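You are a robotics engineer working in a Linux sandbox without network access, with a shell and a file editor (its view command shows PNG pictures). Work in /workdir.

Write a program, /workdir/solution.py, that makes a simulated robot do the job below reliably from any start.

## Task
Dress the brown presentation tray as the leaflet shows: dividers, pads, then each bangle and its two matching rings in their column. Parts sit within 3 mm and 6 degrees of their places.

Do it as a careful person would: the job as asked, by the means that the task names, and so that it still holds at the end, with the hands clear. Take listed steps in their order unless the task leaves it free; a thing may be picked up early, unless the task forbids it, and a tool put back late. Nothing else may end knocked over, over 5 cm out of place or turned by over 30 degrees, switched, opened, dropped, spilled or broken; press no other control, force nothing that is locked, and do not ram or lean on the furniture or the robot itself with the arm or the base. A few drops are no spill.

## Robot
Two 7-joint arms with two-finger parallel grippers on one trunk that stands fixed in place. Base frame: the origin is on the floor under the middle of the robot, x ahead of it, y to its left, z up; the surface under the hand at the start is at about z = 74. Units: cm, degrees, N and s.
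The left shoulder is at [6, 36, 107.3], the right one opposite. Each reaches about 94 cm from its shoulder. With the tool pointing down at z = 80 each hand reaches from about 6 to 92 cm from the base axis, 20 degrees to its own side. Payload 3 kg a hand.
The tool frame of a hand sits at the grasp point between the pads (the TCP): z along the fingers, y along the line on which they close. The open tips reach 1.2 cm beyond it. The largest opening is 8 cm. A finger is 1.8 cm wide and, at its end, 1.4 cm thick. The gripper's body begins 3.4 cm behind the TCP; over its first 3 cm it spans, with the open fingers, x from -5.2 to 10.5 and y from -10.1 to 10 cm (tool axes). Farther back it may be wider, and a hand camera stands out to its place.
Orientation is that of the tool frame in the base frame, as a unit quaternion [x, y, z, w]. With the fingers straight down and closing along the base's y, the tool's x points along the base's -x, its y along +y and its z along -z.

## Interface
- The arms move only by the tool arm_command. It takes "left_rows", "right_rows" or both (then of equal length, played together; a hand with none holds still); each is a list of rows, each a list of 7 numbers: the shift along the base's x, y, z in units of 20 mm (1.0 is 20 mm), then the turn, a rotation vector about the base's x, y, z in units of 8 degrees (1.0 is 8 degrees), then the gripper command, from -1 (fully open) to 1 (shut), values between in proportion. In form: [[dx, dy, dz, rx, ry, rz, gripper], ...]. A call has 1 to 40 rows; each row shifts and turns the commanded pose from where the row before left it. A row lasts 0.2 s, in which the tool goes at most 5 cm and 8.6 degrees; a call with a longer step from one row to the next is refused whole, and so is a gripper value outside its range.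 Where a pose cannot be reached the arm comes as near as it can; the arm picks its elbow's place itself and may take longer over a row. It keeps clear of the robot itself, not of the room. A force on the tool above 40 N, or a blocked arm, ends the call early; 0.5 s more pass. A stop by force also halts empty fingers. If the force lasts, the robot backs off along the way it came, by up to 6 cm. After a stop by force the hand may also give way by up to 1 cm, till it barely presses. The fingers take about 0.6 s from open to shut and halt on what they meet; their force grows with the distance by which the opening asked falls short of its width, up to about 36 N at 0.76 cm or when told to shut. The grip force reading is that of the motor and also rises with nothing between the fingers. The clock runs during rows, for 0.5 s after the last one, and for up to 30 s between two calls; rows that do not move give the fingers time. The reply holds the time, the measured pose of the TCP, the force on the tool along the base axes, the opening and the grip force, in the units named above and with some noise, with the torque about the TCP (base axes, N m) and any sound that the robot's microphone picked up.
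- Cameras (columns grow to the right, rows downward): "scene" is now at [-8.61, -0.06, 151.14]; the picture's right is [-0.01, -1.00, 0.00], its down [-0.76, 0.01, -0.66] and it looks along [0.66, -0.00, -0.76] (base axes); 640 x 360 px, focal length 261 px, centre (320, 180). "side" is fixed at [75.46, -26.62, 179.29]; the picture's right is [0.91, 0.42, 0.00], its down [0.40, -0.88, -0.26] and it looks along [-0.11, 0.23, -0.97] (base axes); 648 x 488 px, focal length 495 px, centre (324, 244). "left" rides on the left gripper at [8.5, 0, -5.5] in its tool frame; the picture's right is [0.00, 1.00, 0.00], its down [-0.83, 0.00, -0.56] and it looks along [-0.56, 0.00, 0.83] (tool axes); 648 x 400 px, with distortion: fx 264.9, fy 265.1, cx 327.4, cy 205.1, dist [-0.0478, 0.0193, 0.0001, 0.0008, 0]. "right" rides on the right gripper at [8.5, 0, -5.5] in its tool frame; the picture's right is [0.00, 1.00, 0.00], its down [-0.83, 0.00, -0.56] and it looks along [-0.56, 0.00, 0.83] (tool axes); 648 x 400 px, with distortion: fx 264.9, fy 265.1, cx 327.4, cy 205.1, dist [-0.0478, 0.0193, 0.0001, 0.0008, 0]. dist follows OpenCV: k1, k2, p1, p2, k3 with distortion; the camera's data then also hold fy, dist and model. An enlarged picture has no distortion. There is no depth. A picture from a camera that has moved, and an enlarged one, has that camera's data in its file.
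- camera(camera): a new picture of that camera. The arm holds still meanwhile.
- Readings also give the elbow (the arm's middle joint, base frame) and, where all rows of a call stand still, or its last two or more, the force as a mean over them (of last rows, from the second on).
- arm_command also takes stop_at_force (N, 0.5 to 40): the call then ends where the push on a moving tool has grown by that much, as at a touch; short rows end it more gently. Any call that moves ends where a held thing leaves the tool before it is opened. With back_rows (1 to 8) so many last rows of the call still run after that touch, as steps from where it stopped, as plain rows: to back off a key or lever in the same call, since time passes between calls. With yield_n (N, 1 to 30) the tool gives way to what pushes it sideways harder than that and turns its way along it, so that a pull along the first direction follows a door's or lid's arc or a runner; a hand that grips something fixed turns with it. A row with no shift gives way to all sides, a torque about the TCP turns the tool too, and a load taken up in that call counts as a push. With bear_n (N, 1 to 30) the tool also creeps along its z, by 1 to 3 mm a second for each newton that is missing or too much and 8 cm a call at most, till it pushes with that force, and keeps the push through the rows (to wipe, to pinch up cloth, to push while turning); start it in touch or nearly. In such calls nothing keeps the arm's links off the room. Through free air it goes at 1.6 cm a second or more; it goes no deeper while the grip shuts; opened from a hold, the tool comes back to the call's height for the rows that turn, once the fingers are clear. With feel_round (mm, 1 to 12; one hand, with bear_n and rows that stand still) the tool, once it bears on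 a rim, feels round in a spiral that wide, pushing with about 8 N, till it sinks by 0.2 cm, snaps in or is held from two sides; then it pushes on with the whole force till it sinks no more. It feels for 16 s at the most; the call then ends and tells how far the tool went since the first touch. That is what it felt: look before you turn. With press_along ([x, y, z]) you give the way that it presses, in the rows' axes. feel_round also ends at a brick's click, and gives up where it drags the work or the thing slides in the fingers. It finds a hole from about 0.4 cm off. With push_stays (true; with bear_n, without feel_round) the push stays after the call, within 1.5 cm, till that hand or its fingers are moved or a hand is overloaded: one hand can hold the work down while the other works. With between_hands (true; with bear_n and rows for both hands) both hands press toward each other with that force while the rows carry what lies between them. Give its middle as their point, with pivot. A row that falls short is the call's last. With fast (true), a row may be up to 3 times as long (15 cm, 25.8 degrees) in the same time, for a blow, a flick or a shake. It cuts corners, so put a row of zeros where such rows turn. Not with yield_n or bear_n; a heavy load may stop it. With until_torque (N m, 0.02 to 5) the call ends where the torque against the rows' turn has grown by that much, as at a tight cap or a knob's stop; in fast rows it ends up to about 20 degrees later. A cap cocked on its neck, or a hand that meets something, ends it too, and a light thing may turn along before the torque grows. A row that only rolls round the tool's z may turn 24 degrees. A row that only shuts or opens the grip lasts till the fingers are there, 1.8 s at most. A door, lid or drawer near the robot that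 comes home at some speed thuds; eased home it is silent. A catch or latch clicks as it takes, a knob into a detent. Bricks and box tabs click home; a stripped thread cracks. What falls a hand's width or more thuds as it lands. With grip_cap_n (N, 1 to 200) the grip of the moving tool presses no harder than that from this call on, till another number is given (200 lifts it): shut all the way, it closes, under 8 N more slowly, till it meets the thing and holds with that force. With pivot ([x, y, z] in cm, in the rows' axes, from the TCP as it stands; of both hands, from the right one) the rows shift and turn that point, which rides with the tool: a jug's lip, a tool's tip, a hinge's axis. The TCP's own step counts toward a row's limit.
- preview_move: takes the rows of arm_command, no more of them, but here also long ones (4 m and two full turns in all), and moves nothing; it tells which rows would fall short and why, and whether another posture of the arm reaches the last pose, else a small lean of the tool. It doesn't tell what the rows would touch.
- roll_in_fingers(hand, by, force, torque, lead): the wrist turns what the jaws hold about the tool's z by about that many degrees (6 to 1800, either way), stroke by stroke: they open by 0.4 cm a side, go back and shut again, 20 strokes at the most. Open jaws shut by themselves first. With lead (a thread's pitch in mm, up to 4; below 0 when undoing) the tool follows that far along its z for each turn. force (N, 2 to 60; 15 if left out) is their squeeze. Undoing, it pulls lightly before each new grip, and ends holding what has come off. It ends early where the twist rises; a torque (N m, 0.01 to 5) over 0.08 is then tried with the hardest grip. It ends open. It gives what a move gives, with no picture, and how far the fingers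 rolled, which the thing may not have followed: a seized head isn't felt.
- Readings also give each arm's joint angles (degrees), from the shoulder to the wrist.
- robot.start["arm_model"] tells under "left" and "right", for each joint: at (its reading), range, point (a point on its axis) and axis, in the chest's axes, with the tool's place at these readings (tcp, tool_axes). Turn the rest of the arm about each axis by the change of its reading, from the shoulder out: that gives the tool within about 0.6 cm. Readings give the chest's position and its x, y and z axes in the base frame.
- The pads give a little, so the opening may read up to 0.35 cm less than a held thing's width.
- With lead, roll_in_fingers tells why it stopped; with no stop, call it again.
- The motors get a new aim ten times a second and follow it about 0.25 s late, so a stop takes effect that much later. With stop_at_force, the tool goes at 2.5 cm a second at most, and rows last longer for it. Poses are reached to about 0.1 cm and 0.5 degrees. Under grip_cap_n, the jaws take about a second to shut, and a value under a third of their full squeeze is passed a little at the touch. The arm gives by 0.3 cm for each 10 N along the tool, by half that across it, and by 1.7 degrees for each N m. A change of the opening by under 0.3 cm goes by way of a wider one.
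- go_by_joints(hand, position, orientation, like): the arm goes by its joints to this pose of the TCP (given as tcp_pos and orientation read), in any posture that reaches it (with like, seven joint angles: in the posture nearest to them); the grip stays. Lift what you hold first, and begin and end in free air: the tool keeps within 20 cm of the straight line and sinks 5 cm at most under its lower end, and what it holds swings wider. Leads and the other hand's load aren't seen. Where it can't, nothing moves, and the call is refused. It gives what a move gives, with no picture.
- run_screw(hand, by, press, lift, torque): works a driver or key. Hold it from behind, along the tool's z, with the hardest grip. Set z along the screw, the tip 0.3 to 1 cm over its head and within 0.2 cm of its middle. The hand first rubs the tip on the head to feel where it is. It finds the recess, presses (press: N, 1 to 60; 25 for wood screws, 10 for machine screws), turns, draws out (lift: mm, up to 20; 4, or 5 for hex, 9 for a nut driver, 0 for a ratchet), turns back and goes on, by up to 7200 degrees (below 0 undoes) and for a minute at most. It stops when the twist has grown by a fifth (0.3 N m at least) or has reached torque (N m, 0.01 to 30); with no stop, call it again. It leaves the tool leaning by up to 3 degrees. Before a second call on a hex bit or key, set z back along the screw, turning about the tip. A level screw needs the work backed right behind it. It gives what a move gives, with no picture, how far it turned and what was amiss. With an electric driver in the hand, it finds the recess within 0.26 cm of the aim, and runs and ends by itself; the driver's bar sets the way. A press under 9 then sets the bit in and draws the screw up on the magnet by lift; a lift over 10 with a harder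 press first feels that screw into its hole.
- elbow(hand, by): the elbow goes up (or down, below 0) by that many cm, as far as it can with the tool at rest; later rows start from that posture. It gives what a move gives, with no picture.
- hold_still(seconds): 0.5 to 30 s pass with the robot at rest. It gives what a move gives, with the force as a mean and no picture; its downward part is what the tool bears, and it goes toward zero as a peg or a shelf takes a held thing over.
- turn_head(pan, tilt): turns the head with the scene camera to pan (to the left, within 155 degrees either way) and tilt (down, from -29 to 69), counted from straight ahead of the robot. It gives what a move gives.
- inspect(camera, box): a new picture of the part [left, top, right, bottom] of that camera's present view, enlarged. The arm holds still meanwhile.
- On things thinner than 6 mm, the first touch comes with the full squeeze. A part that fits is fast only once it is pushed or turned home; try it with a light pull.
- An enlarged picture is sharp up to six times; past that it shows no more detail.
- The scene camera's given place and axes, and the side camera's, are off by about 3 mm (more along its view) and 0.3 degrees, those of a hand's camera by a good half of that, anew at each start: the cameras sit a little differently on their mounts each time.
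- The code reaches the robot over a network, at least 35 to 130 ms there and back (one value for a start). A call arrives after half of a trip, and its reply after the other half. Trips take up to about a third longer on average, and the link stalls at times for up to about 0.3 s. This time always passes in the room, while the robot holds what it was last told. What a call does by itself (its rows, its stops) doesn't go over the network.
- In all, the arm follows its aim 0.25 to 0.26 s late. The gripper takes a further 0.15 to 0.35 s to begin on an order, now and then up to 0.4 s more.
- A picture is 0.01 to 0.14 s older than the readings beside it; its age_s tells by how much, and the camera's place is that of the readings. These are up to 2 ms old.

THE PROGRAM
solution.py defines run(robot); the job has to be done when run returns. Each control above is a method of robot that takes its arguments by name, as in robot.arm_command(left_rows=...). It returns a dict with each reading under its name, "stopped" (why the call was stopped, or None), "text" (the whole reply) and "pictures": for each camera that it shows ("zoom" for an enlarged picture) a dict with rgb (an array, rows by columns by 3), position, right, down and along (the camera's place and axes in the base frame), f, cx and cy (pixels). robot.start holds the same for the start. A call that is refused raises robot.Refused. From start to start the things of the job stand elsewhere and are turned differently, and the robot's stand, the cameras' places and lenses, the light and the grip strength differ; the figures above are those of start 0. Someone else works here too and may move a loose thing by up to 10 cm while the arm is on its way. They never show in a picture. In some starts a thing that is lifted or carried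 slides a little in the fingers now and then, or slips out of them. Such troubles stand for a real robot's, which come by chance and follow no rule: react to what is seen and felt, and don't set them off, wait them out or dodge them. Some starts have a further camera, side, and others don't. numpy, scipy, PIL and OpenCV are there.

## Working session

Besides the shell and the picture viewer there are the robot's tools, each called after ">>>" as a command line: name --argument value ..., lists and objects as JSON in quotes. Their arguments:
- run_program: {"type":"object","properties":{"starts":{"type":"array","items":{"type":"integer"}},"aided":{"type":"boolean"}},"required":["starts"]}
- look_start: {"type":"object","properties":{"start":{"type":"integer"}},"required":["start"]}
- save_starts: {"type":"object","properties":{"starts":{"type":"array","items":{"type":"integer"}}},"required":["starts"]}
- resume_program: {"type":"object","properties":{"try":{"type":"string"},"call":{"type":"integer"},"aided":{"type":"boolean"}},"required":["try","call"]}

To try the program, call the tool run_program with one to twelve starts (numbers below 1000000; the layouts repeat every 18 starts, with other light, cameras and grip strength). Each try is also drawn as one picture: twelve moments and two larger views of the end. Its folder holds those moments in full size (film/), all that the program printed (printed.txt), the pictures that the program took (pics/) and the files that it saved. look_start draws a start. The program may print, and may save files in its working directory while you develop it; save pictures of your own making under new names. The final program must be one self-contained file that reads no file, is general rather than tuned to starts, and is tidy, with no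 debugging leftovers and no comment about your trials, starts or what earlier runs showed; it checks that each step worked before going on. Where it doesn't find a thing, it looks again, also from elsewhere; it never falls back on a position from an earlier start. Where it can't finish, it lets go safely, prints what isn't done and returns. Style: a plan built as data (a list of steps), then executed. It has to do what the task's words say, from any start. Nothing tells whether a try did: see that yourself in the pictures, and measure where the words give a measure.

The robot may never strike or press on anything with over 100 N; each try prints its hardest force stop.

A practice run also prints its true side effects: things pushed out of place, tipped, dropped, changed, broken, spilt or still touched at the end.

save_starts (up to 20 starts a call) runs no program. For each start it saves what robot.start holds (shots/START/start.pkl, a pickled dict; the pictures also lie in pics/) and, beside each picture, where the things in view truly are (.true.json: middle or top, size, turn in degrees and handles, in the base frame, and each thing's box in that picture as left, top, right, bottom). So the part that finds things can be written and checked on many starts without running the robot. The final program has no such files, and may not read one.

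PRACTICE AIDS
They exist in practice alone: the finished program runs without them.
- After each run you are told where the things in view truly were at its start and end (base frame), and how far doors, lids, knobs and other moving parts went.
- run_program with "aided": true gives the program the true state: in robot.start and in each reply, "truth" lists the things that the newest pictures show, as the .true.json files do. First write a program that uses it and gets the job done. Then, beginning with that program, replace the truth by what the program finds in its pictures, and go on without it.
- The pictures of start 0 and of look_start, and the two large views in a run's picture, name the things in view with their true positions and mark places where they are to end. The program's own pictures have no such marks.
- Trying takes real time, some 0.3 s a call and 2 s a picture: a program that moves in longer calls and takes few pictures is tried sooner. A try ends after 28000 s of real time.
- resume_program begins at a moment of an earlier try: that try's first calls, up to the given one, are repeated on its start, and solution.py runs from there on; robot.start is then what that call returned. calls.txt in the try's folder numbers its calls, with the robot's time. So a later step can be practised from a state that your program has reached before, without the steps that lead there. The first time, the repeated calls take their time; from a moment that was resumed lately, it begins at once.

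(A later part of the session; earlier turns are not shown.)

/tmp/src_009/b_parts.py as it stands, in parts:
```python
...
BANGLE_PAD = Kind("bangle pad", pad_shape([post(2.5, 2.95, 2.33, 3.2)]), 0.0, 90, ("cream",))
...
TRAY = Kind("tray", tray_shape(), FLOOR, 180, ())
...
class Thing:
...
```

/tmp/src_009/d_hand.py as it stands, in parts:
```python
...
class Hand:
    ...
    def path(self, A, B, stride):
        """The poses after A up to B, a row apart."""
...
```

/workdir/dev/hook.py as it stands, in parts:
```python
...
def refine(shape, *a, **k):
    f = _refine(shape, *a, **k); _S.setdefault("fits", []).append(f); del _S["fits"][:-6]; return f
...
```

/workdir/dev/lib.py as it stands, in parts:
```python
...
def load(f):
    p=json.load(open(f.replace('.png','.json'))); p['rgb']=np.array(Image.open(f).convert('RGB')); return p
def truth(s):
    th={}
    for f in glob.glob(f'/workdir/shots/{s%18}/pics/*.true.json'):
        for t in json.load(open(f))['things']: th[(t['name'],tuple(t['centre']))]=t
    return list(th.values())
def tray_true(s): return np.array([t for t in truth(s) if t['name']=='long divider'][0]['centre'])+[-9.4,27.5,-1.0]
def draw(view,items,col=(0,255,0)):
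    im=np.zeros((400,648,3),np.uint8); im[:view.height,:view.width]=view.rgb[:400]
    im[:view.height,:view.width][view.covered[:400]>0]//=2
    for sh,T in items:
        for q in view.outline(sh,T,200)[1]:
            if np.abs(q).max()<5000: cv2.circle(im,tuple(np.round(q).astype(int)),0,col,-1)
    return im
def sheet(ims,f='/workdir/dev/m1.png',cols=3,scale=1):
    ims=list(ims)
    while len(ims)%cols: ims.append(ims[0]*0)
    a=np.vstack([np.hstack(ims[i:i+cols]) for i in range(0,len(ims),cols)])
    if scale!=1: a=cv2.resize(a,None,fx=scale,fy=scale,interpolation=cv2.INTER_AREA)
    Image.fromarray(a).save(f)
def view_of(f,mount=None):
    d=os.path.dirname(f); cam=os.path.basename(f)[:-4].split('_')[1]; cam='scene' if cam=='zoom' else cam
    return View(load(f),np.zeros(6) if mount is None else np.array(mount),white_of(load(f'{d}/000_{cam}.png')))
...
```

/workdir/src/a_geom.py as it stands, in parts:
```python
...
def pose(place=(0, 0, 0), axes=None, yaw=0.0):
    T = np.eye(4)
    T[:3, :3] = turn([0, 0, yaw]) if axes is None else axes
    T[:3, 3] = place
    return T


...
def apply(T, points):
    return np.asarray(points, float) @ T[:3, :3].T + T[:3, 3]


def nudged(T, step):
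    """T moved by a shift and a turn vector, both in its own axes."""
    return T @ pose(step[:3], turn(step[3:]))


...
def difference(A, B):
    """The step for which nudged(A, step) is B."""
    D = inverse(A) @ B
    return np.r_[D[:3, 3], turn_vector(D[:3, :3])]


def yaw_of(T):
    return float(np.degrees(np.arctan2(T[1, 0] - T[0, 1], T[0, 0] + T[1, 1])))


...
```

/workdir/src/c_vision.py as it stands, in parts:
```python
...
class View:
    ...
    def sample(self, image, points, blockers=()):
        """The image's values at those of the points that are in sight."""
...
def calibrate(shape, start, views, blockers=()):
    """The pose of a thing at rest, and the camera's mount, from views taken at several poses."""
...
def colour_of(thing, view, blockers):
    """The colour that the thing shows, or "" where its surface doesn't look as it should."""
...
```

```bash
cd /workdir; for s in 0 2 3; do echo == $s; grep -v '^  \|^Trace\|^$' runs/010_start$s/log.txt | cut -c1-260; done
```

```text
== 0
[4 5s] tray [67.42  0.15 75.49] yaw -0.2 tilt 0.0 mat [65.31 -0.21 73.99] yaw 0.0 tilt 0.0 leaflet [83.57  0.27 74.2 ] yaw 0.1 tilt 25.3
[16 22s] calib left [67.44  0.06 75.5 ] yaw 0.3 tilt 0.0 [ 0.08  0.05 -0.05 -0.15  0.02 -0.17] [0.53]
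[29 43s] calib right [67.41 -0.05 75.58] yaw 0.0 tilt 0.1 [ 0.01 -0.09 -0.22  0.09 -0.02 -0.02] [0.5]
[36 48s] survey 18 p short divider [ 73.6 -27.6  75.1] 0.77; c bangle pad [65.3 37.6 74.8] 0.76; p short divider [ 70.8 -27.7  74.9] 0.75; y bangle [74.2 17.9 75.7] 0.74; c bangle pad [65.5 18.8 74.5] 0.68; c bangle pad [46.5 19.7 73.7] 0.68; g bangle [84.5 27
[36 48s] STEP long divider cpu 34
[37 48s]   choose right cost 0.6/0.0 pick [ 77.09 -27.61  77.13] yaw 88.9 tilt 1.6 put [67.41 -0.05 77.68] yaw 90.0 tilt 0.1 
[39 77s]   sight [ 76.86 -27.56  75.36] yaw 90.0 tilt 1.1 q 0.74 moved [-0.18  0.07  0.33] est-true [-0.06 -0.06  0.11]
[41 82s]   near [ 76.88 -27.56  75.33] yaw 90.0 tilt 1.0 [0.8, 0.88] est-true [-0.04 -0.06  0.08]
[43 87s]     feel False off [0.02 0.   0.09] f [ 0.4  0.6 -0.7] m [0.   0.01 0.01]
[44 88s]   took w 0.21 err [ 0.   -0.02  0.09  0.14 -0.12 -0.02] f [-0.3 -1.1 -0.8]
[47 92s]   held [ 0.02  0.01 -0.06 -0.65  0.17  0.03] w 0.21 [0.57, 0.6, 0.61] est-true [-0.02 -0.05  0.05]
[47 92s]   tray_under [ 0.03 -0.01 -0.    0.   -0.   -0.01] [0.88]
[49 96s]     feel True off [-0.06 -0.03  2.19] f [0.3 0.  1.8] m [0.06 0.   0.01]
[50 99s] STOP stopped in row 2 (right hand): it sank and bears again, or is held from two sides; the commanded pose is now the measured one
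[50 99s] feel: ["right joints allow a turn about the tool's z of: [210.0, -140.0]", 'the right tool went since the first touch: [-0.08, 0.03, -1.8]', 'stopped in row 2 (right hand): it sank and bears again, or is held from two sides; the commanded pose is now 
[50 99s]   pressed True off [-0.14  0.01 -0.01] [-0.07  0.38  0.01] f [-1.   0.4  0.7] m [ 0.01  0.   -0.01]
[56 108s]   in_place long divider True [-0.02  0.19 -0.03  0.33  0.06 -0.01] q 0.83 est-true [-0.07 -0.07  0.1 ]
[56 108s] STEP left short divider cpu 38
[57 108s]   choose right cost 0.9/0.0 pick [ 70.75 -29.67  77.07] yaw 89.1 tilt 1.4 put [65.41  3.7  77.69] yaw 0.0 tilt 0.1 
[59 112s]   sight [ 70.43 -27.56  75.35] yaw 89.9 tilt 1.1 q 0.79 moved [-0.39  0.14  0.41] est-true [-0.09 -0.06  0.1 ]
[61 117s]   near [ 70.42 -27.56  75.35] yaw 90.0 tilt 0.5 [0.84, 0.94] est-true [-0.09 -0.06  0.1 ]
[63 121s]     feel False off [ 0.04 -0.06  0.01] f [-0.2 -0.6  0.5] m [ 0.   -0.02  0.01]
[64 122s]   took w 0.24 err [-0.06 -0.04  0.01 -0.19 -0.22 -0.12] f [ 0.2 -0.2  0.3]
[67 127s]   held [ 0.05  0.05  0.16 -0.17  0.45 -0.16] w 0.24 [0.43, 0.69, 0.69] est-true [-0.07  0.02  0.24]
[67 127s]   tray_under [-0.19 -0.04 -0.02 -0.    0.01 -0.03] [0.88]
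[69 133s]     feel True off [ 0.01 -0.09  2.36] f [ 0.2 -0.2  0.2] m [-0.04  0.03  0.01]
[70 138s] STOP stopped in row 2 (right hand): it sank and bears again, or is held from two sides; the commanded pose is now the measured one
[70 138s] feel: ["right joints allow a turn about the tool's z of: [110.0, -230.0]", 'the right tool went since the first touch: [-0.09, 0.23, -1.8]', 'stopped in row 2 (right hand): it sank and bears again, or is held from two sides; the commanded pose is now
[70 138s]   pressed True off [-0.1   0.15  0.15] [-0.1   0.03  0.07] f [ 0.5  0.5 -0.1] m [0.   0.   0.03]
[76 146s]   in_place left short divider False [-0.35  0.1  -0.01  0.9  -0.04  0.3 ] q 0.87 est-true [-0.13 -0.02  0.13]
[76 146s] TROUBLE it doesn't sit right
[76 146s] STEP left short divider cpu 41
[78 151s]   choose left cost 0.8/0.0 pick [65.07  3.75 77.68] yaw 0.3 tilt 1.0 put [65.41  3.7  77.69] yaw 0.0 tilt 0.1 
[80 156s]   sight [67.08  3.76 75.55] yaw 1.0 tilt 2.9 q 0.83 moved [ 0.01 -0.04 -0.03] est-true [-0.13  0.02  0.09]
[82 161s]   near [67.08  3.7  75.5 ] yaw 0.5 tilt 3.4 [0.81, 0.79] est-true [-0.12 -0.02  0.05]
[84 165s]     feel False off [-0.11  0.   -0.06] f [ 0.6  0.4 -0.5] m [0.   0.   0.03]
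[85 166s]   took w 0.24 err [-0.11  0.01 -0.05  0.17 -0.09  0.1 ] f [0.2 0.7 0.5]
[88 171s]   held [-0.43 -0.01  0.1  -0.89 -0.01 -0.16] w 0.24 [0.13, 0.5, 0.51] est-true [-0.02 -0.65  0.08]
[88 171s]   tray_under [0. 0. 0. 0. 0. 0.] [0.03]
[90 177s]     feel True off [-0.02 -0.01  0.45] f [ 0.2 -0.5  0. ] m [ 0.    0.   -0.02]
[90 177s]   pressed True off [-0.02 -0.01  0.05] [-0.34 -0.05  0.25] f [ 0.2 -0.5  0. ] m [ 0.    0.   -0.02]
[96 186s]   in_place left short divider False [ 0.24 -0.05  0.03 -2.93  0.1   0.69] q 0.77 est-true [-0.34  0.02  0.08]
[96 186s] TROUBLE it doesn't sit right
[96 186s] Traceback (most recent call last):
<run_path>.Trouble: it doesn't sit right
During handling of the above exception, another exception occurred:
SystemError: dev stop
[96 186s] END cpu 45.541275606
== 2
[4 5s] tray [62.64  5.06 75.53] yaw -0.2 tilt 0.1 mat [60.42  4.57 74.04] yaw 0.0 tilt 0.1 leaflet [78.05  8.23 74.43] yaw -0.3 tilt 24.9
[16 22s] calib left [62.54  5.05 75.47] yaw -0.1 tilt 0.1 [ 0.09 -0.15 -0.52  0.12 -0.02 -0.1 ] [0.45]
[29 43s] calib right [62.46  5.04 75.44] yaw 0.0 tilt 0.1 [-0.1  -0.04  0.4   0.11  0.19 -0.01] [0.61]
[36 48s] survey 16 y bangle [69.7 33.9 75.5] 0.77; p short divider [ 65.9 -22.7  74.8] 0.74; y ring [ 50.8 -13.7  76. ] 0.73; r bangle [64.2 22.4 75.5] 0.71; p short divider [ 68.5 -22.6  75. ] 0.71; g bangle [67.3 44.9 75.7] 0.71; c ring pad [60.1 33.3 74.9] 
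[36 48s] STEP long divider cpu 34
[37 48s]   choose right cost 0.7/0.0 pick [ 71.9  -22.57  77.02] yaw 89.0 tilt 0.8 put [62.46  5.05 77.54] yaw 90.0 tilt 0.1 
[39 77s]   sight [ 71.88 -22.46  75.24] yaw 90.1 tilt 1.1 q 0.69 moved [-0.02  0.14  0.32] est-true [-0.04  0.03 -0.01]
[41 82s]   near [ 71.84 -22.45  75.26] yaw 90.0 tilt 0.3 [0.71, 0.83] est-true [-0.07  0.05  0.01]
[43 86s]     feel False off [ 0.03  0.06 -0.04] f [-0.4  0.2 -0.2] m [-0.01  0.01  0.02]
[44 87s]   took w 0.22 err [ 0.09 -0.03 -0.04  0.2   0.08  0.1 ] f [0.  0.3 0.9]
[47 92s]   held [-0.1   0.08  0.17 -0.31 -0.09  0.1 ] w 0.22 [0.64, 0.72, 0.72] est-true [-0.11 -0.02 -0.02]
[47 92s]   tray_under [-0.03 -0.01 -0.02  0.    0.   -0.02] [0.92]
[49 95s]     feel True off [ 0.15 -0.05  2.33] f [ 0.1 -0.4  0.6] m [0.05 0.   0.02]
[50 100s] STOP stopped in row 2 (right hand): it sank and bears again, or is held from two sides; the commanded pose is now the measured one
[50 100s] feel: ["right joints allow a turn about the tool's z of: [200.0, -140.0]", 'the right tool went since the first touch: [-0.19, -0.12, -1.8]', 'stopped in row 2 (right hand): it sank and bears again, or is held from two sides; the commanded pose is no
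[50 100s]   pressed True off [-0.06 -0.15  0.11] [0.08 0.06 0.08] f [-0.2  0.2  0.6] m [-0.06  0.   -0.05]
[56 108s]   in_place long divider True [-0.14  0.03 -0.02 -0.15 -0.02 -0.02] q 0.83 est-true [-0.07  0.   -0.03]
[56 108s] STEP left short divider cpu 38
[57 108s]   choose right cost 1.1/0.0 pick [ 65.75 -24.67  76.98] yaw 88.3 tilt 2.1 put [60.45  8.79 77.54] yaw 0.0 tilt 0.1 
[59 112s]   sight [ 65.46 -22.47  75.23] yaw 90.1 tilt 1.3 q 0.80 moved [-0.4   0.27  0.41] est-true [-0.06  0.03 -0.02]
[61 117s]   near [ 65.45 -22.46  75.21] yaw 90.0 tilt 0.5 [0.84, 0.92] est-true [-0.06  0.04 -0.04]
[63 122s]     feel False off [-0.01  0.11  0.02] f [ 0.1 -1.  -0.5] m [ 0.    0.02 -0.02]
[64 123s]   took w 0.24 err [ 0.11 -0.    0.01 -0.02  0.11 -0.15] f [0.7 0.1 0.2]
[67 128s]   held [-0.07  0.11  0.21  0.01 -0.53  0.26] w 0.24 [0.52, 0.77, 0.77] est-true [-0.16  0.06  0.12]
[67 128s]   tray_under [-0.04 -0.14 -0.01  0.   -0.    0.09] [0.93]
[69 135s]     feel True off [0.12 0.02 0.57] f [ 0.2 -0.3  0.7] m [ 0.04  0.   -0.01]
[69 135s]   pressed True off [0.12 0.02 0.17] [ 0.14 -0.35  0.01] f [ 0.2 -0.3  0.7] m [ 0.04  0.   -0.01]
[75 143s]   in_place left short divider True [-0.05 -0.09 -0.04  1.56  0.02 -0.02] q 0.84 est-true [-0.1   0.07 -0.05]
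[75 143s] STEP right short divider cpu 42
[76 143s]   choose right cost 0.8/0.0 pick [ 68.76 -24.59  77.1 ] yaw 89.1 tilt 7.5 put [60.46  1.29 77.54] yaw 0.0 tilt 0.1 
[78 148s]   sight [ 68.68 -22.47  75.22] yaw 90.0 tilt 1.4 q 0.83 moved [0.17 0.14 0.23] est-true [-0.05  0.03 -0.03]
[80 152s]   near [ 68.63 -22.47  75.24] yaw 90.0 tilt 0.3 [0.85, 0.94] est-true [-0.08  0.03 -0.01]
[82 157s]     feel False off [ 0.05 -0.04 -0.09] f [-0.2  0.4 -0.1] m [ 0.01 -0.02 -0.01]
[83 158s]   took w 0.25 err [-0.04 -0.05 -0.1   0.01 -0.19  0.17] f [-0.3  0.   0.3]
[86 162s]   held [ 0.12  0.12  0.28  0.23 -0.05  0.24] w 0.25 [0.69, 0.77, 0.78] est-true [-0.09  0.12  0.09]
[86 162s]   tray_under [-0.08 -0.2  -0.02 -0.    0.   -0.03] [0.94]
[88 168s]     feel True off [ 0.13 -0.12  2.32] f [-0.2  0.2  1.1] m [-0.03 -0.15 -0.03]
[89 172s] STOP stopped in row 2 (right hand): it sank and bears again, or is held from two sides; the commanded pose is now the measured one
[89 172s] feel: ["right joints allow a turn about the tool's z of: [120.0, -230.0]", 'the right tool went since the first touch: [-0.05, 0.01, -1.0]', 'stopped in row 2 (right hand): it sank and bears again, or is held from two sides; the commanded pose is now
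[90 190s] feel: ["right joints allow a turn about the tool's z of: [120.0, -230.0]", 'the right tool went since the first touch: [-0.17, 0.32, -0.59]']
[90 190s]   pressed True off [-0.14  0.22  0.24] [ 0.37 -3.19 -0.46] f [ 1.2 -0.3  8.2] m [ 0.01  0.3  -0.31]
[96 199s]   in_place right short divider False [-0.44 -0.06 -0.01  1.84 -0.02 -1.54] q 0.81 est-true [-0.08  0.09 -0.01]
[96 199s] TROUBLE it doesn't sit right
[96 199s] STEP right short divider cpu 45
[98 204s]   choose left cost 0.8/0.0 pick [60.02  1.22 77.53] yaw -1.5 tilt 1.8 put [60.46  1.29 77.54] yaw 0.0 tilt 0.1 
[100 209s]   sight None
[100 209s] TROUBLE it isn't where it was
[100 209s] Traceback (most recent call last):
<run_path>.Trouble: it isn't where it was
During handling of the above exception, another exception occurred:
SystemError: dev stop
[100 209s] END cpu 55.139835508
== 3
[4 5s] tray [67.54 -0.11 75.49] yaw 0.2 tilt 0.0 mat [65.5  -0.56 73.99] yaw 0.3 tilt 0.0 leaflet [83.41 -0.08 74.37] yaw 1.2 tilt 27.2
[16 23s] calib left [67.43  0.02 75.54] yaw -0.3 tilt 0.1 [ 0.13 -0.14 -0.03  0.01 -0.02  0.08] [0.43]
[29 44s] calib right [67.47 -0.06 75.38] yaw -0.2 tilt 0.0 [-0.03 -0.29  0.02  0.07 -0.14  0.2 ] [0.43]
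[36 49s] survey 18 p short divider [ 73.9 -27.6  74.9] 0.76; p short divider [ 71.  -27.7  74.8] 0.76; c bangle pad [65.  37.5 74.7] 0.74; g bangle [76.7 20.5 75.5] 0.73; c ring pad [46.5 25.9 73.7] 0.73; c ring pad [48.  -7.  73.9] 0.73; c ring pad [65.  28. 
[36 49s] STEP long divider cpu 34
[37 49s]   choose right cost 0.6/0.0 pick [ 77.21 -27.58  77.02] yaw 89.7 tilt 2.7 put [67.47 -0.06 77.48] yaw 89.8 tilt 0.0 
[39 78s]   sight [ 76.89 -27.57  75.18] yaw 89.8 tilt 1.2 q 0.66 moved [-0.23  0.02  0.26] est-true [-0.04 -0.07 -0.07]
[41 83s]   near [ 76.88 -27.57  75.19] yaw 89.7 tilt 1.2 [0.76, 0.88] est-true [-0.05 -0.06 -0.06]
[43 88s]     feel False off [-0.03 -0.01 -0.01] f [ 0.2 -0.7  0.6] m [-0.01  0.02  0.  ]
[44 89s]   took w 0.26 err [-0.01  0.02 -0.01 -0.22  0.28  0.1 ] f [ 0.1  0.3 -0.2]
[47 94s]   held [ 0.02  0.06  0.03 -0.31 -0.4  -0.24] w 0.26 [0.58, 0.55, 0.55] est-true [-0.02  0.01 -0.14]
[47 94s]   tray_under [-0.02  0.    0.03 -0.02 -0.   -0.02] [0.91]
[49 99s]     feel True off [-0.03 -0.01  0.41] f [ 0.3 -0.2 -0.3] m [-0.03 -0.02  0.  ]
[49 99s]   pressed True off [-0.03 -0.01  0.01] [ 0.03  0.1  -0.04] f [ 0.3 -0.2 -0.3] m [-0.03 -0.02  0.  ]
[55 107s]   in_place long divider True [-0.02  0.05  0.06 -0.78  0.04  0.  ] q 0.78 est-true [-0.11 -0.08 -0.01]
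[55 107s] STEP left short divider cpu 38
[56 107s]   choose right cost 0.9/0.0 pick [ 70.92 -29.68  76.93] yaw 89.5 tilt 2.4 put [65.48  3.69 77.48] yaw -0.2 tilt 0.0 
[58 111s]   sight [ 70.47 -27.58  75.21] yaw 89.8 tilt 0.8 q 0.78 moved [-0.55  0.13  0.4 ] est-true [-0.05 -0.08 -0.04]
[60 116s]   near [ 70.44 -27.58  75.23] yaw 89.7 tilt 0.4 [0.82, 0.91] est-true [-0.07 -0.07 -0.02]
[62 121s]     feel False off [ 0.01 -0.09  0.05] f [ 0.2  0.1 -1.1] m [ 0.02 -0.01 -0.02]
[63 122s]   took w 0.27 err [-0.09 -0.03  0.06  0.11  0.06  0.09] f [ 1.2 -0.4  0.5]
[66 127s]   held [ 0.11  0.02 -0.11 -0.29  0.36 -0.45] w 0.27 [0.45, 0.68, 0.68] est-true [-0.08 -0.06 -0.11]
[66 127s]   tray_under [-0.04 -0.04  0.01 -0.02 -0.   -0.03] [0.93]
[68 135s]     feel True off [0.06 0.15 0.43] f [0.5 0.5 0.7] m [-0.01  0.02  0.01]
[68 135s]   pressed True off [0.06 0.15 0.03] [ 0.04 -0.08  0.1 ] f [0.5 0.5 0.7] m [-0.01  0.02  0.01]
[74 143s]   in_place left short divider True [-0.03  0.18  0.    3.43 -0.25  0.17] q 0.79 est-true [-0.06 -0.   -0.07]
[74 143s] STEP right short divider cpu 42
[75 143s]   choose right cost 0.7/0.0 pick [ 74.01 -29.61  76.99] yaw 90.0 tilt 4.2 put [65.45 -3.81 77.48] yaw -0.2 tilt 0.0 
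[77 148s]   sight [ 73.71 -27.56  75.22] yaw 89.8 tilt 1.5 q 0.81 moved [-0.15  0.05  0.33] est-true [-0.03 -0.06 -0.03]
[79 152s]   near [ 73.66 -27.56  75.29] yaw 89.7 tilt 1.6 [0.8, 0.84] est-true [-0.08 -0.06  0.04]
[81 157s]     feel False off [ 0.1  -0.04 -0.05] f [-0.9  0.2  0.1] m [-0.02  0.05 -0.01]
[82 158s]   took w 0.23 err [-0.04 -0.08 -0.04  0.16 -0.15 -0.06] f [-1.   1.  -0.5]
[85 162s]   held [-0.    0.02 -0.08 -0.24 -0.09 -0.27] w 0.23 [0.64, 0.78, 0.79] est-true [-0.09 -0.08 -0.11]
[85 162s]   tray_under [-0.02  0.03  0.03 -0.02 -0.    0.13] [0.88]
[87 168s]     feel True off [-0.22  0.04  2.13] f [ 0.4  0.8 -0.9] m [0.01 0.04 0.  ]
[88 172s] STOP stopped in row 2 (right hand): it sank and bears again, or is held from two sides; the commanded pose is now the measured one
[88 172s] feel: ["right joints allow a turn about the tool's z of: [120.0, -220.0]", 'the right tool went since the first touch: [0.16, -0.01, -0.58]', 'stopped in row 2 (right hand): it sank and bears again, or is held from two sides; the commanded pose is no
[89 177s] STOP stopped in row 2 (right hand): it sank and bears again, or is held from two sides; the commanded pose is now the measured one
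[89 177s] feel: ["right joints allow a turn about the tool's z of: [120.0, -220.0]", 'the right tool went since the first touch: [-0.04, 0.13, -1.16]', 'stopped in row 2 (right hand): it sank and bears again, or is held from two sides; the commanded pose is no
[89 177s]   pressed True off [-0.08  0.14 -0.07] [ 0.33 -0.87 -0.45] f [-0.6 -0.6  0.6] m [ 0.01 -0.02  0.01]
[95 186s]   in_place right short divider False [-0.05  0.26  0.01  3.51 -0.19 -0.23] q 0.80 est-true [-0.1   0.07 -0.06]
[95 186s] TROUBLE it doesn't sit right
[95 186s] STEP right short divider cpu 45
[96 186s]   choose right cost 0.9/0.0 pick [65.4  -3.67 77.48] yaw -0.4 tilt 3.5 put [65.45 -3.81 77.48] yaw -0.2 tilt 0.0 
[98 189s]   sight [67.41 -3.56 75.41] yaw -0.0 tilt 3.4 q 0.77 moved [ 0.01 -0.01  0.02] est-true [-0.08  0.07 -0.04]
[100 194s]   near [67.41 -3.55 75.39] yaw -0.2 tilt 3.4 [0.68, 0.61] est-true [-0.09  0.08 -0.06]
[102 198s]     feel False off [ 0.04  0.01 -0.09] f [-0.9  0.   0.4] m [-0.06  0.04 -0.03]
[103 200s]   took w 0.29 err [ 0.03  0.02 -0.08 -0.21 -0.14  0.22] f [0.3 0.  0. ]
[106 204s]   held [ 0.54 -0.    0.08 -0.94  1.18 -0.58] w 0.29 [0.04, 0.48, 0.5] est-true [-0.01  0.53 -0.16]
[106 204s]   tray_under [0. 0. 0. 0. 0. 0.] [0.02]
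[108 212s]     feel True off [-0.09  0.06  0.59] f [-0.7  0.5  0.5] m [-0.02 -0.03  0.01]
[108 212s]   pressed True off [-0.09  0.06  0.19] [ 0.18  0.05 -0.06] f [-0.7  0.5  0.5] m [-0.02 -0.03  0.01]
[114 220s]   in_place right short divider True [-0.06  0.11 -0.    2.   -0.06  0.34] q 0.69 est-true [ 0.5  -0.05 -0.08]
[114 220s] STEP left bangle pad cpu 49
[116 226s]   choose left cost 4.0/0.0 pick [65.15 18.63 77.48] yaw -134.3 tilt 0.6 put [71.24  7.42 78.28] yaw -135.2 tilt 0.0 
[118 231s]   sight None
[118 231s] TROUBLE it isn't where it was
[118 231s] Traceback (most recent call last):
<run_path>.Trouble: it isn't where it was
During handling of the above exception, another exception occurred:
SystemError: dev stop
[118 231s] END cpu 56.589495923
```

```bash
cd /workdir/dev; ls ../runs/010_start3/pics | grep png | tr '\n' ' '; cat > t11.py <<'E'
from lib import *
import sys
for s in (0,2,3):
    d=f'/workdir/runs/010_start{s}/pics/'
    T0=pose(tray_true(s)*[1,1,0]+[0,0,75.5])
    for side in ('left','right'):
        fs=sorted(glob.glob(d+f'*_{side}.png'))[1:5]
        vs=[view_of(f) for f in fs]
        rough=refine(TRAY.shape,T0,vs,(0.8,0.8,0.4,0.1,0.1,1.0))
        fit,m=calibrate(TRAY.shape,pose(rough.pose[:3,3],yaw=yaw_of(rough.pose)),vs)
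        print(s,side,difference(T0,fit.pose),m,round(fit.quality,2))
        for v,f in zip(vs,fs):
            v.pose=nudged(v.given,m)
            g=refine(TRAY.shape,fit.pose,[v],(0.3,0.3,0.3,1,1,1))
            v.pose=v.given
            h=refine(TRAY.shape,T0,[v],(0.3,0.3,0.3,1,1,1))
            print('     ',os.path.basename(f),difference(fit.pose,g.pose),round(g.quality,2),' raw',difference(T0,h.pose),round(h.quality,2),load(f).get('age_s'))
E
python t11.py
```

```text
000_left.png 000_right.png 000_scene.png 000_side.png 004_scene.png 005_zoom.png 009_left.png 012_left.png 016_left.png 019_left.png 024_right.png 028_right.png 032_right.png 035_right.png 038_zoom.png 039_zoom.png 040_zoom.png 042_zoom.png 043_zoom.png 045_zoom.png 049_right.png 052_right.png 058_right.png 059_zoom.png 067_right.png 070_right.png 073_right.png 076_right.png 082_right.png 083_zoom.png 090_right.png 093_right.png 096_right.png 099_right.png 105_right.png 106_zoom.png 116_right.png 118_right.png 121_right.png 124_right.png 130_right.png 131_zoom.png 138_right.png 140_right.png 145_left.png 0 left [-0.06  0.06  0.    0.03  0.04  0.27] [ 0.08  0.05 -0.05 -0.15  0.02 -0.17] 0.8
      009_left.png [ 0.01  0.01  0.01  0.02 -0.01  0.  ] 0.81  raw [-0.04 -0.04 -0.09 -0.    0.19  0.12] 0.81 0.1
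      012_left.png [-0.01 -0.   -0.03  0.04  0.01  0.01] 0.84  raw [-0.18  0.02 -0.13  0.2   0.13  0.13] 0.84 0.086
      016_left.png [ 0.01 -0.01  0.01  0.02  0.09 -0.03] 0.82  raw [-0.12  0.13 -0.09  0.17  0.02  0.09] 0.82 0.072
      019_left.png [ 0.   -0.   -0.   -0.06  0.17 -0.03] 0.82  raw [-0.03  0.14 -0.11  0.05  0.02  0.15] 0.82 0.078
0 right [-0.09 -0.05  0.08  0.05  0.07  0.03] [ 0.01 -0.09 -0.22  0.09 -0.02 -0.03] 0.86
      024_right.png [-0.01 -0.   -0.01  0.02 -0.03  0.01] 0.89  raw [ 0.07 -0.21 -0.04  0.02 -0.05  0.03] 0.89 0.076
      028_right.png [ 0.02  0.01 -0.01  0.01 -0.09 -0.  ] 0.84  raw [ 0.13  0.08 -0.04  0.12 -0.08  0.01] 0.84 0.075
      032_right.png [-0.    0.    0.    0.01  0.01 -0.02] 0.85  raw [-0.15  0.18 -0.03  0.13  0.13 -0.01] 0.85 0.095
      035_right.png [ 0.   -0.01  0.01 -0.05 -0.09  0.  ] 0.89  raw [-0.22  0.12 -0.04  0.03  0.07  0.05] 0.89 0.093
2 left [ 0.04  0.05 -0.03  0.01 -0.11 -0.08] [ 0.09 -0.15 -0.52  0.12 -0.02 -0.1 ] 0.88
      008_left.png [ 0.01  0.    0.02 -0.    0.08  0.  ] 0.88  raw [ 0.42  0.33 -0.33  0.14 -0.05 -0.15] 0.88 0.035
      011_left.png [-0.02  0.01  0.01  0.03  0.02  0.02] 0.91  raw [ 0.39 -0.23 -0.34  0.06 -0.22 -0.13] 0.91 0.042
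      015_left.png [ 0.    0.   -0.01 -0.04  0.1  -0.02] 0.89  raw [-0.14 -0.37 -0.36 -0.16 -0.05 -0.18] 0.89 0.048
      018_left.png [-0.   -0.01 -0.01 -0.01  0.06 -0.02] 0.89  raw [-0.22 -0.26 -0.43 -0.09 -0.03 -0.22] 0.89 0.047
2 right [-0.04  0.04 -0.06 -0.02 -0.07  0.04] [-0.1  -0.04  0.4   0.11  0.19 -0.01] 0.88
      024_right.png [-0.02  0.    0.01  0.07  0.06 -0.  ] 0.9  raw [-0.16  0.17  0.32 -0.14  0.01 -0.08] 0.9 0.026
      027_right.png [ 0.01 -0.    0.02 -0.02 -0.02 -0.01] 0.88  raw [-0.16 -0.03  0.34 -0.09 -0.27 -0.08] 0.88 0.023
      031_right.png [-0.01 -0.    0.    0.02  0.   -0.01] 0.91  raw [-0.03 -0.12  0.31  0.15 -0.16 -0.08] 0.91 0.048
      034_right.png [ 0.   -0.   -0.02 -0.01 -0.06 -0.03] 0.9  raw [-0.06 -0.17  0.27  0.19 -0.1  -0.03] 0.9 0.019
3 left [-0.07  0.02  0.04  0.07 -0.01 -0.31] [ 0.13 -0.14 -0.03  0.01 -0.02  0.08] 0.84
      009_left.png [-0.   -0.    0.01 -0.03  0.04  0.01] 0.87  raw [ 0.11  0.02  0.11  0.03  0.   -0.22] 0.87 0.026
      012_left.png [0.   0.   0.   0.   0.02 0.01] 0.88  raw [-0.02 -0.15  0.1   0.04  0.02 -0.22] 0.88 0.038
      016_left.png [-0.    0.   -0.03 -0.03  0.02 -0.03] 0.83  raw [-0.23 -0.08  0.07  0.04  0.05 -0.26] 0.83 0.022
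      019_left.png [-0.   -0.    0.02  0.05 -0.02 -0.01] 0.84  raw [-0.27  0.03  0.04  0.11  0.02 -0.25] 0.84 0.02
3 right [-0.03 -0.06 -0.12  0.02 -0.02 -0.17] [-0.03 -0.29  0.02  0.07 -0.14  0.19] 0.86
      024_right.png [-0.   -0.01  0.01  0.06  0.13 -0.01] 0.89  raw [ 0.19 -0.19  0.08  0.03  0.05  0.06] 0.89 0.046
      028_right.png [-0.01  0.02  0.   -0.09 -0.02 -0.01] 0.88  raw [ 0.13  0.16  0.08 -0.03 -0.1   0.06] 0.88 0.032
      032_right.png [ 0.    0.   -0.   -0.03 -0.04 -0.  ] 0.86  raw [-0.17  0.16  0.07  0.06 -0.03  0.06] 0.86 0.014
      035_right.png [-0.   -0.    0.01  0.01 -0.02  0.01] 0.84  raw [-0.33 -0.    0.01 -0.02 -0.03  0.08] 0.84 0.019
```

```bash
cd /workdir/dev; cat > t12.py <<'E'
from lib import *
d='/workdir/runs/010_start3/pics/'
v=view_of(d+'145_left.png',[0.13,-0.14,-0.03,0.01,-0.02,0.08])
T=pose([65,18.7,75],yaw=0)
f=refine(BANGLE_PAD.shape,T,[v],(0.6,0.6,.8,8,8,4)); print(f.quality,f.seen,difference(T,f.pose))
th=Thing(BANGLE_PAD,f.pose); print('colour',colour_of(th,v,[]), v.white)
skin=BANGLE_PAD.shape.skin; r=np.hypot(*skin[:,:2].T)
print(np.percentile(v.sample(v.tones,apply(f.pose,skin[(skin[:,2]>3.1)&(r<2)])),[5,50,95],axis=0))
print(np.percentile(v.sample(v.tones,apply(f.pose,skin)),[5,50,95],axis=0))
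v2=view_of(d+'138_right.png'); v3=view_of(d+'140_right.png'); v4=view_of(d+'082_right.png')
sheet([draw(v,[(BANGLE_PAD.shape,f.pose)]),draw(v2,[]),draw(v3,[]),draw(v4,[])],cols=2)
E
python t12.py
```

```text
0.5618086677672316 0.9538461538461539 [ 0.01  0.03  0.09  0.18  0.08 -0.29]Traceback (most recent call last):
  File "/workdir/dev/t12.py", line 6, in <module>
    th=Thing(BANGLE_PAD,f.pose); print('colour',colour_of(th,v,[]), v.white)
                                                                    ^^^^^^^
AttributeError: 'View' object has no attribute 'white'
```

View /workdir/dev/m1.png

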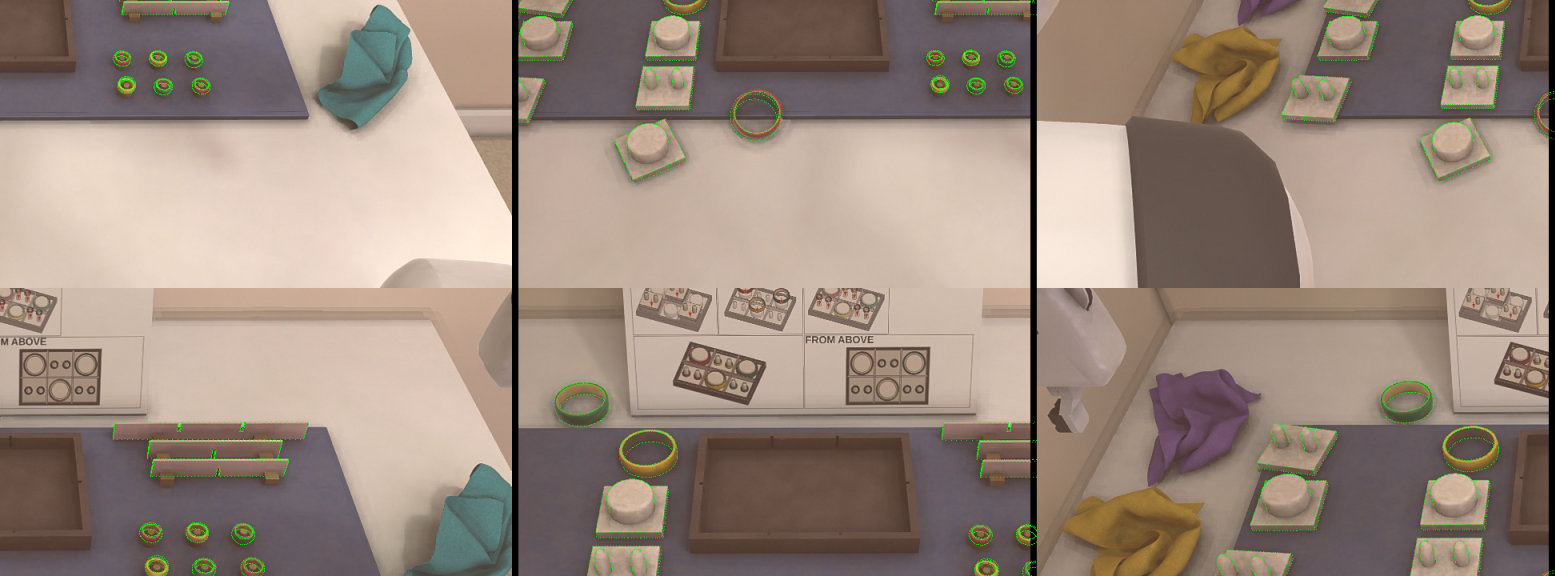

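```bash
cd /workdir/dev; sed -i 's/, v.white)/)/' t12.py; sed -i 's/cols=2)/cols=2,scale=.8)/' t12.py; python t12.py
```

```text
0.5618086677672316 0.9538461538461539 [ 0.01  0.03  0.09  0.18  0.08 -0.29]
colour 
[[0.01 0.01 5.27]
 [0.03 0.03 5.36]
 [0.04 0.04 5.43]]
[[-0.   -0.02  4.47]
 [ 0.03  0.03  5.28]
 [ 0.11  0.08  5.43]]
```

View /workdir/dev/m1.png

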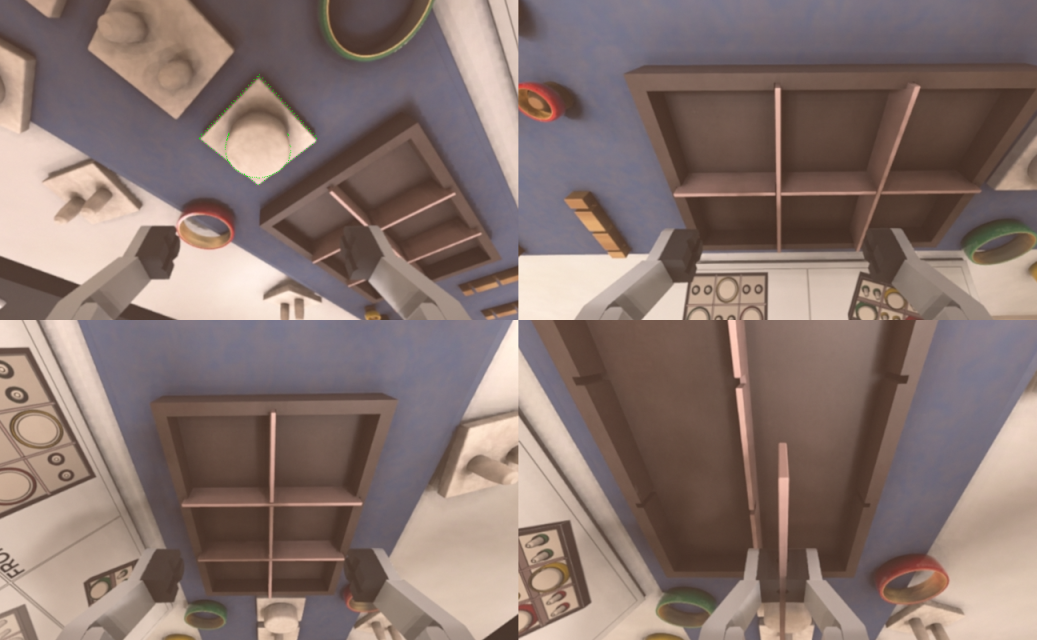

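```bash
cd /workdir/dev; grep survey ../runs/010_start2/log.txt; cat > t13.py <<'E'
from lib import *
import sys
d=f'/workdir/runs/{sys.argv[1]}/pics/'
fs=sorted(glob.glob(d+'*_zoom.png'))[1:7]
sheet([draw(view_of(f),[])[:360] for f in fs],scale=.6)
E
python t13.py 010_start2; python - <<'E'
import sys; sys.path.insert(0,'/workdir/dev')
from lib import *
for s in range(18):
    t0=tray_true(s)
    print(s,t0[:2],[(t['name'][:1]+t['name'].split()[-1][:3],round(t['centre'][0]),round(t['centre'][1])) for t in truth(s) if ('pad' in t['name'] or 'bangle' in t['name']) and (t['centre'][0]<50 or t['centre'][1]<5 or t['centre'][1]>44 or t['centre'][0]>85)])
E
```

```text
[36 48s] survey 16 y bangle [69.7 33.9 75.5] 0.77; p short divider [ 65.9 -22.7  74.8] 0.74; y ring [ 50.8 -13.7  76. ] 0.73; r bangle [64.2 22.4 75.5] 0.71; p short divider [ 68.5 -22.6  75. ] 0.71; g bangle [67.3 44.9 75.7] 0.71; c ring pad [60.1 33.3 74.9] 0.69; y ring [ 55.9 -18.7  76. ] 0.69; c ring pad [42.8 10.2 74. ] 0.66; c bangle pad [79.7 37.3 73.7] 0.59; c ring pad [56.6 44.7 74.8] 0.56; g ring [ 50.9 -18.8  76. ] 0.50; r ring [ 55.7 -13.7  76. ] 0.47; p long divider [ 71.9 -22.6  74.9] 0.47; r ring [ 50.9 -23.8  76. ] 0.47; g ring [ 50.5 -42.5  75. ] 0.31
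0 [67.5  0. ] [('bpad', 46, 20)]
1 [77.5  5. ] [('rban', 86, 26), ('yban', 93, 40)]
2 [62.5  5. ] [('bpad', 41, 41), ('rpad', 56, 44), ('gban', 67, 45), ('bpad', 42, 26), ('rpad', 42, 10)]
3 [67.5  0. ] [('rpad', 46, 26), ('rpad', 47, -7)]
4 [72.5 -5. ] [('gban', 86, 35), ('yban', 89, 22)]
5 [62.5  5. ] [('rpad', 48, 13), ('gban', 49, 43), ('yban', 77, 46), ('rpad', 42, 30)]
6 [62.5  5. ] [('bpad', 47, 43), ('rpad', 71, 45), ('bpad', 48, 6), ('bpad', 58, 45), ('yban', 50, 33), ('rpad', 41, 21)]
7 [62.5 -5. ] [('bpad', 41, 32), ('rpad', 44, 5), ('rpad', 42, 19), ('rpad', 46, -7)]
8 [67.5  5. ] [('rpad', 46, 43), ('bpad', 49, 15), ('gban', 75, 46), ('rpad', 48, 24)]
9 [67.5 -5. ] [('bpad', 46, 26), ('rpad', 50, 8)]
10 [62.5  5. ] [('bpad', 44, 33), ('rpad', 54, 46), ('bpad', 42, 8), ('gban', 74, 45), ('rpad', 42, 18)]
11 [67.5 -5. ] [('rpad', 49, 34), ('bpad', 46, 22), ('rpad', 46, 2)]
12 [72.5  0. ] [('gban', 89, 36), ('rpad', 54, -6)]
13 [67.5  5. ] [('bpad', 46, 23), ('rpad', 49, 8)]
14 [72.5 -5. ] [('gban', 88, 35), ('rpad', 52, -8)]
15 [67.5  5. ] [('gban', 77, 45), ('rpad', 48, 13), ('bpad', 66, 47)]
16 [62.5  5. ] [('bpad', 46, 6), ('rban', 43, 18), ('gban', 71, 46), ('rpad', 41, 36)]
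17 [72.5  5. ] [('rpad', 58, 45), ('gban', 86, 43), ('bpad', 69, 45), ('rpad', 58, -5)]
```

View /workdir/dev/m1.png

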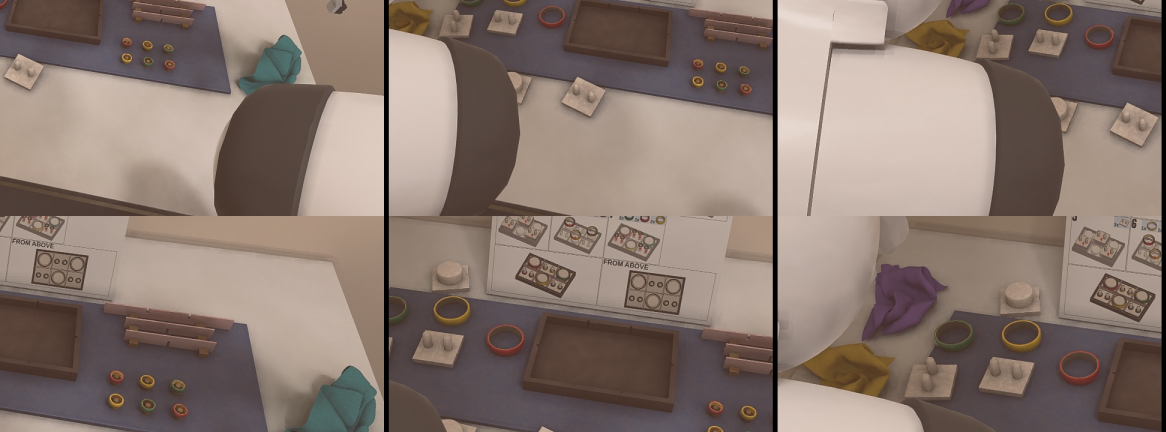

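```bash
cd /workdir/dev; python - <<'E'
from lib import *
fs=['/workdir/runs/010_start2/pics/000_scene.png',sorted(glob.glob('/workdir/runs/010_start2/pics/*_scene.png'))[1],'/workdir/runs/010_start0/pics/004_scene.png','/workdir/runs/010_start3/pics/004_scene.png']
for f in fs: p=load(f); print(p['position'],p['along'])
sheet([draw(view_of(f),[])[:360] for f in fs],cols=2,scale=.8)
E
```

```text
[-8.7, 1.56, 151.26] [0.6531, 0.1315, -0.7457]
[-8.7, 1.55, 151.26] [0.6531, 0.1316, -0.7457]
[-8.61, -0.07, 151.14] [0.6555, -0.0047, -0.7552]
[-8.61, 0.27, 151.19] [0.6602, 0.0234, -0.7507]
```

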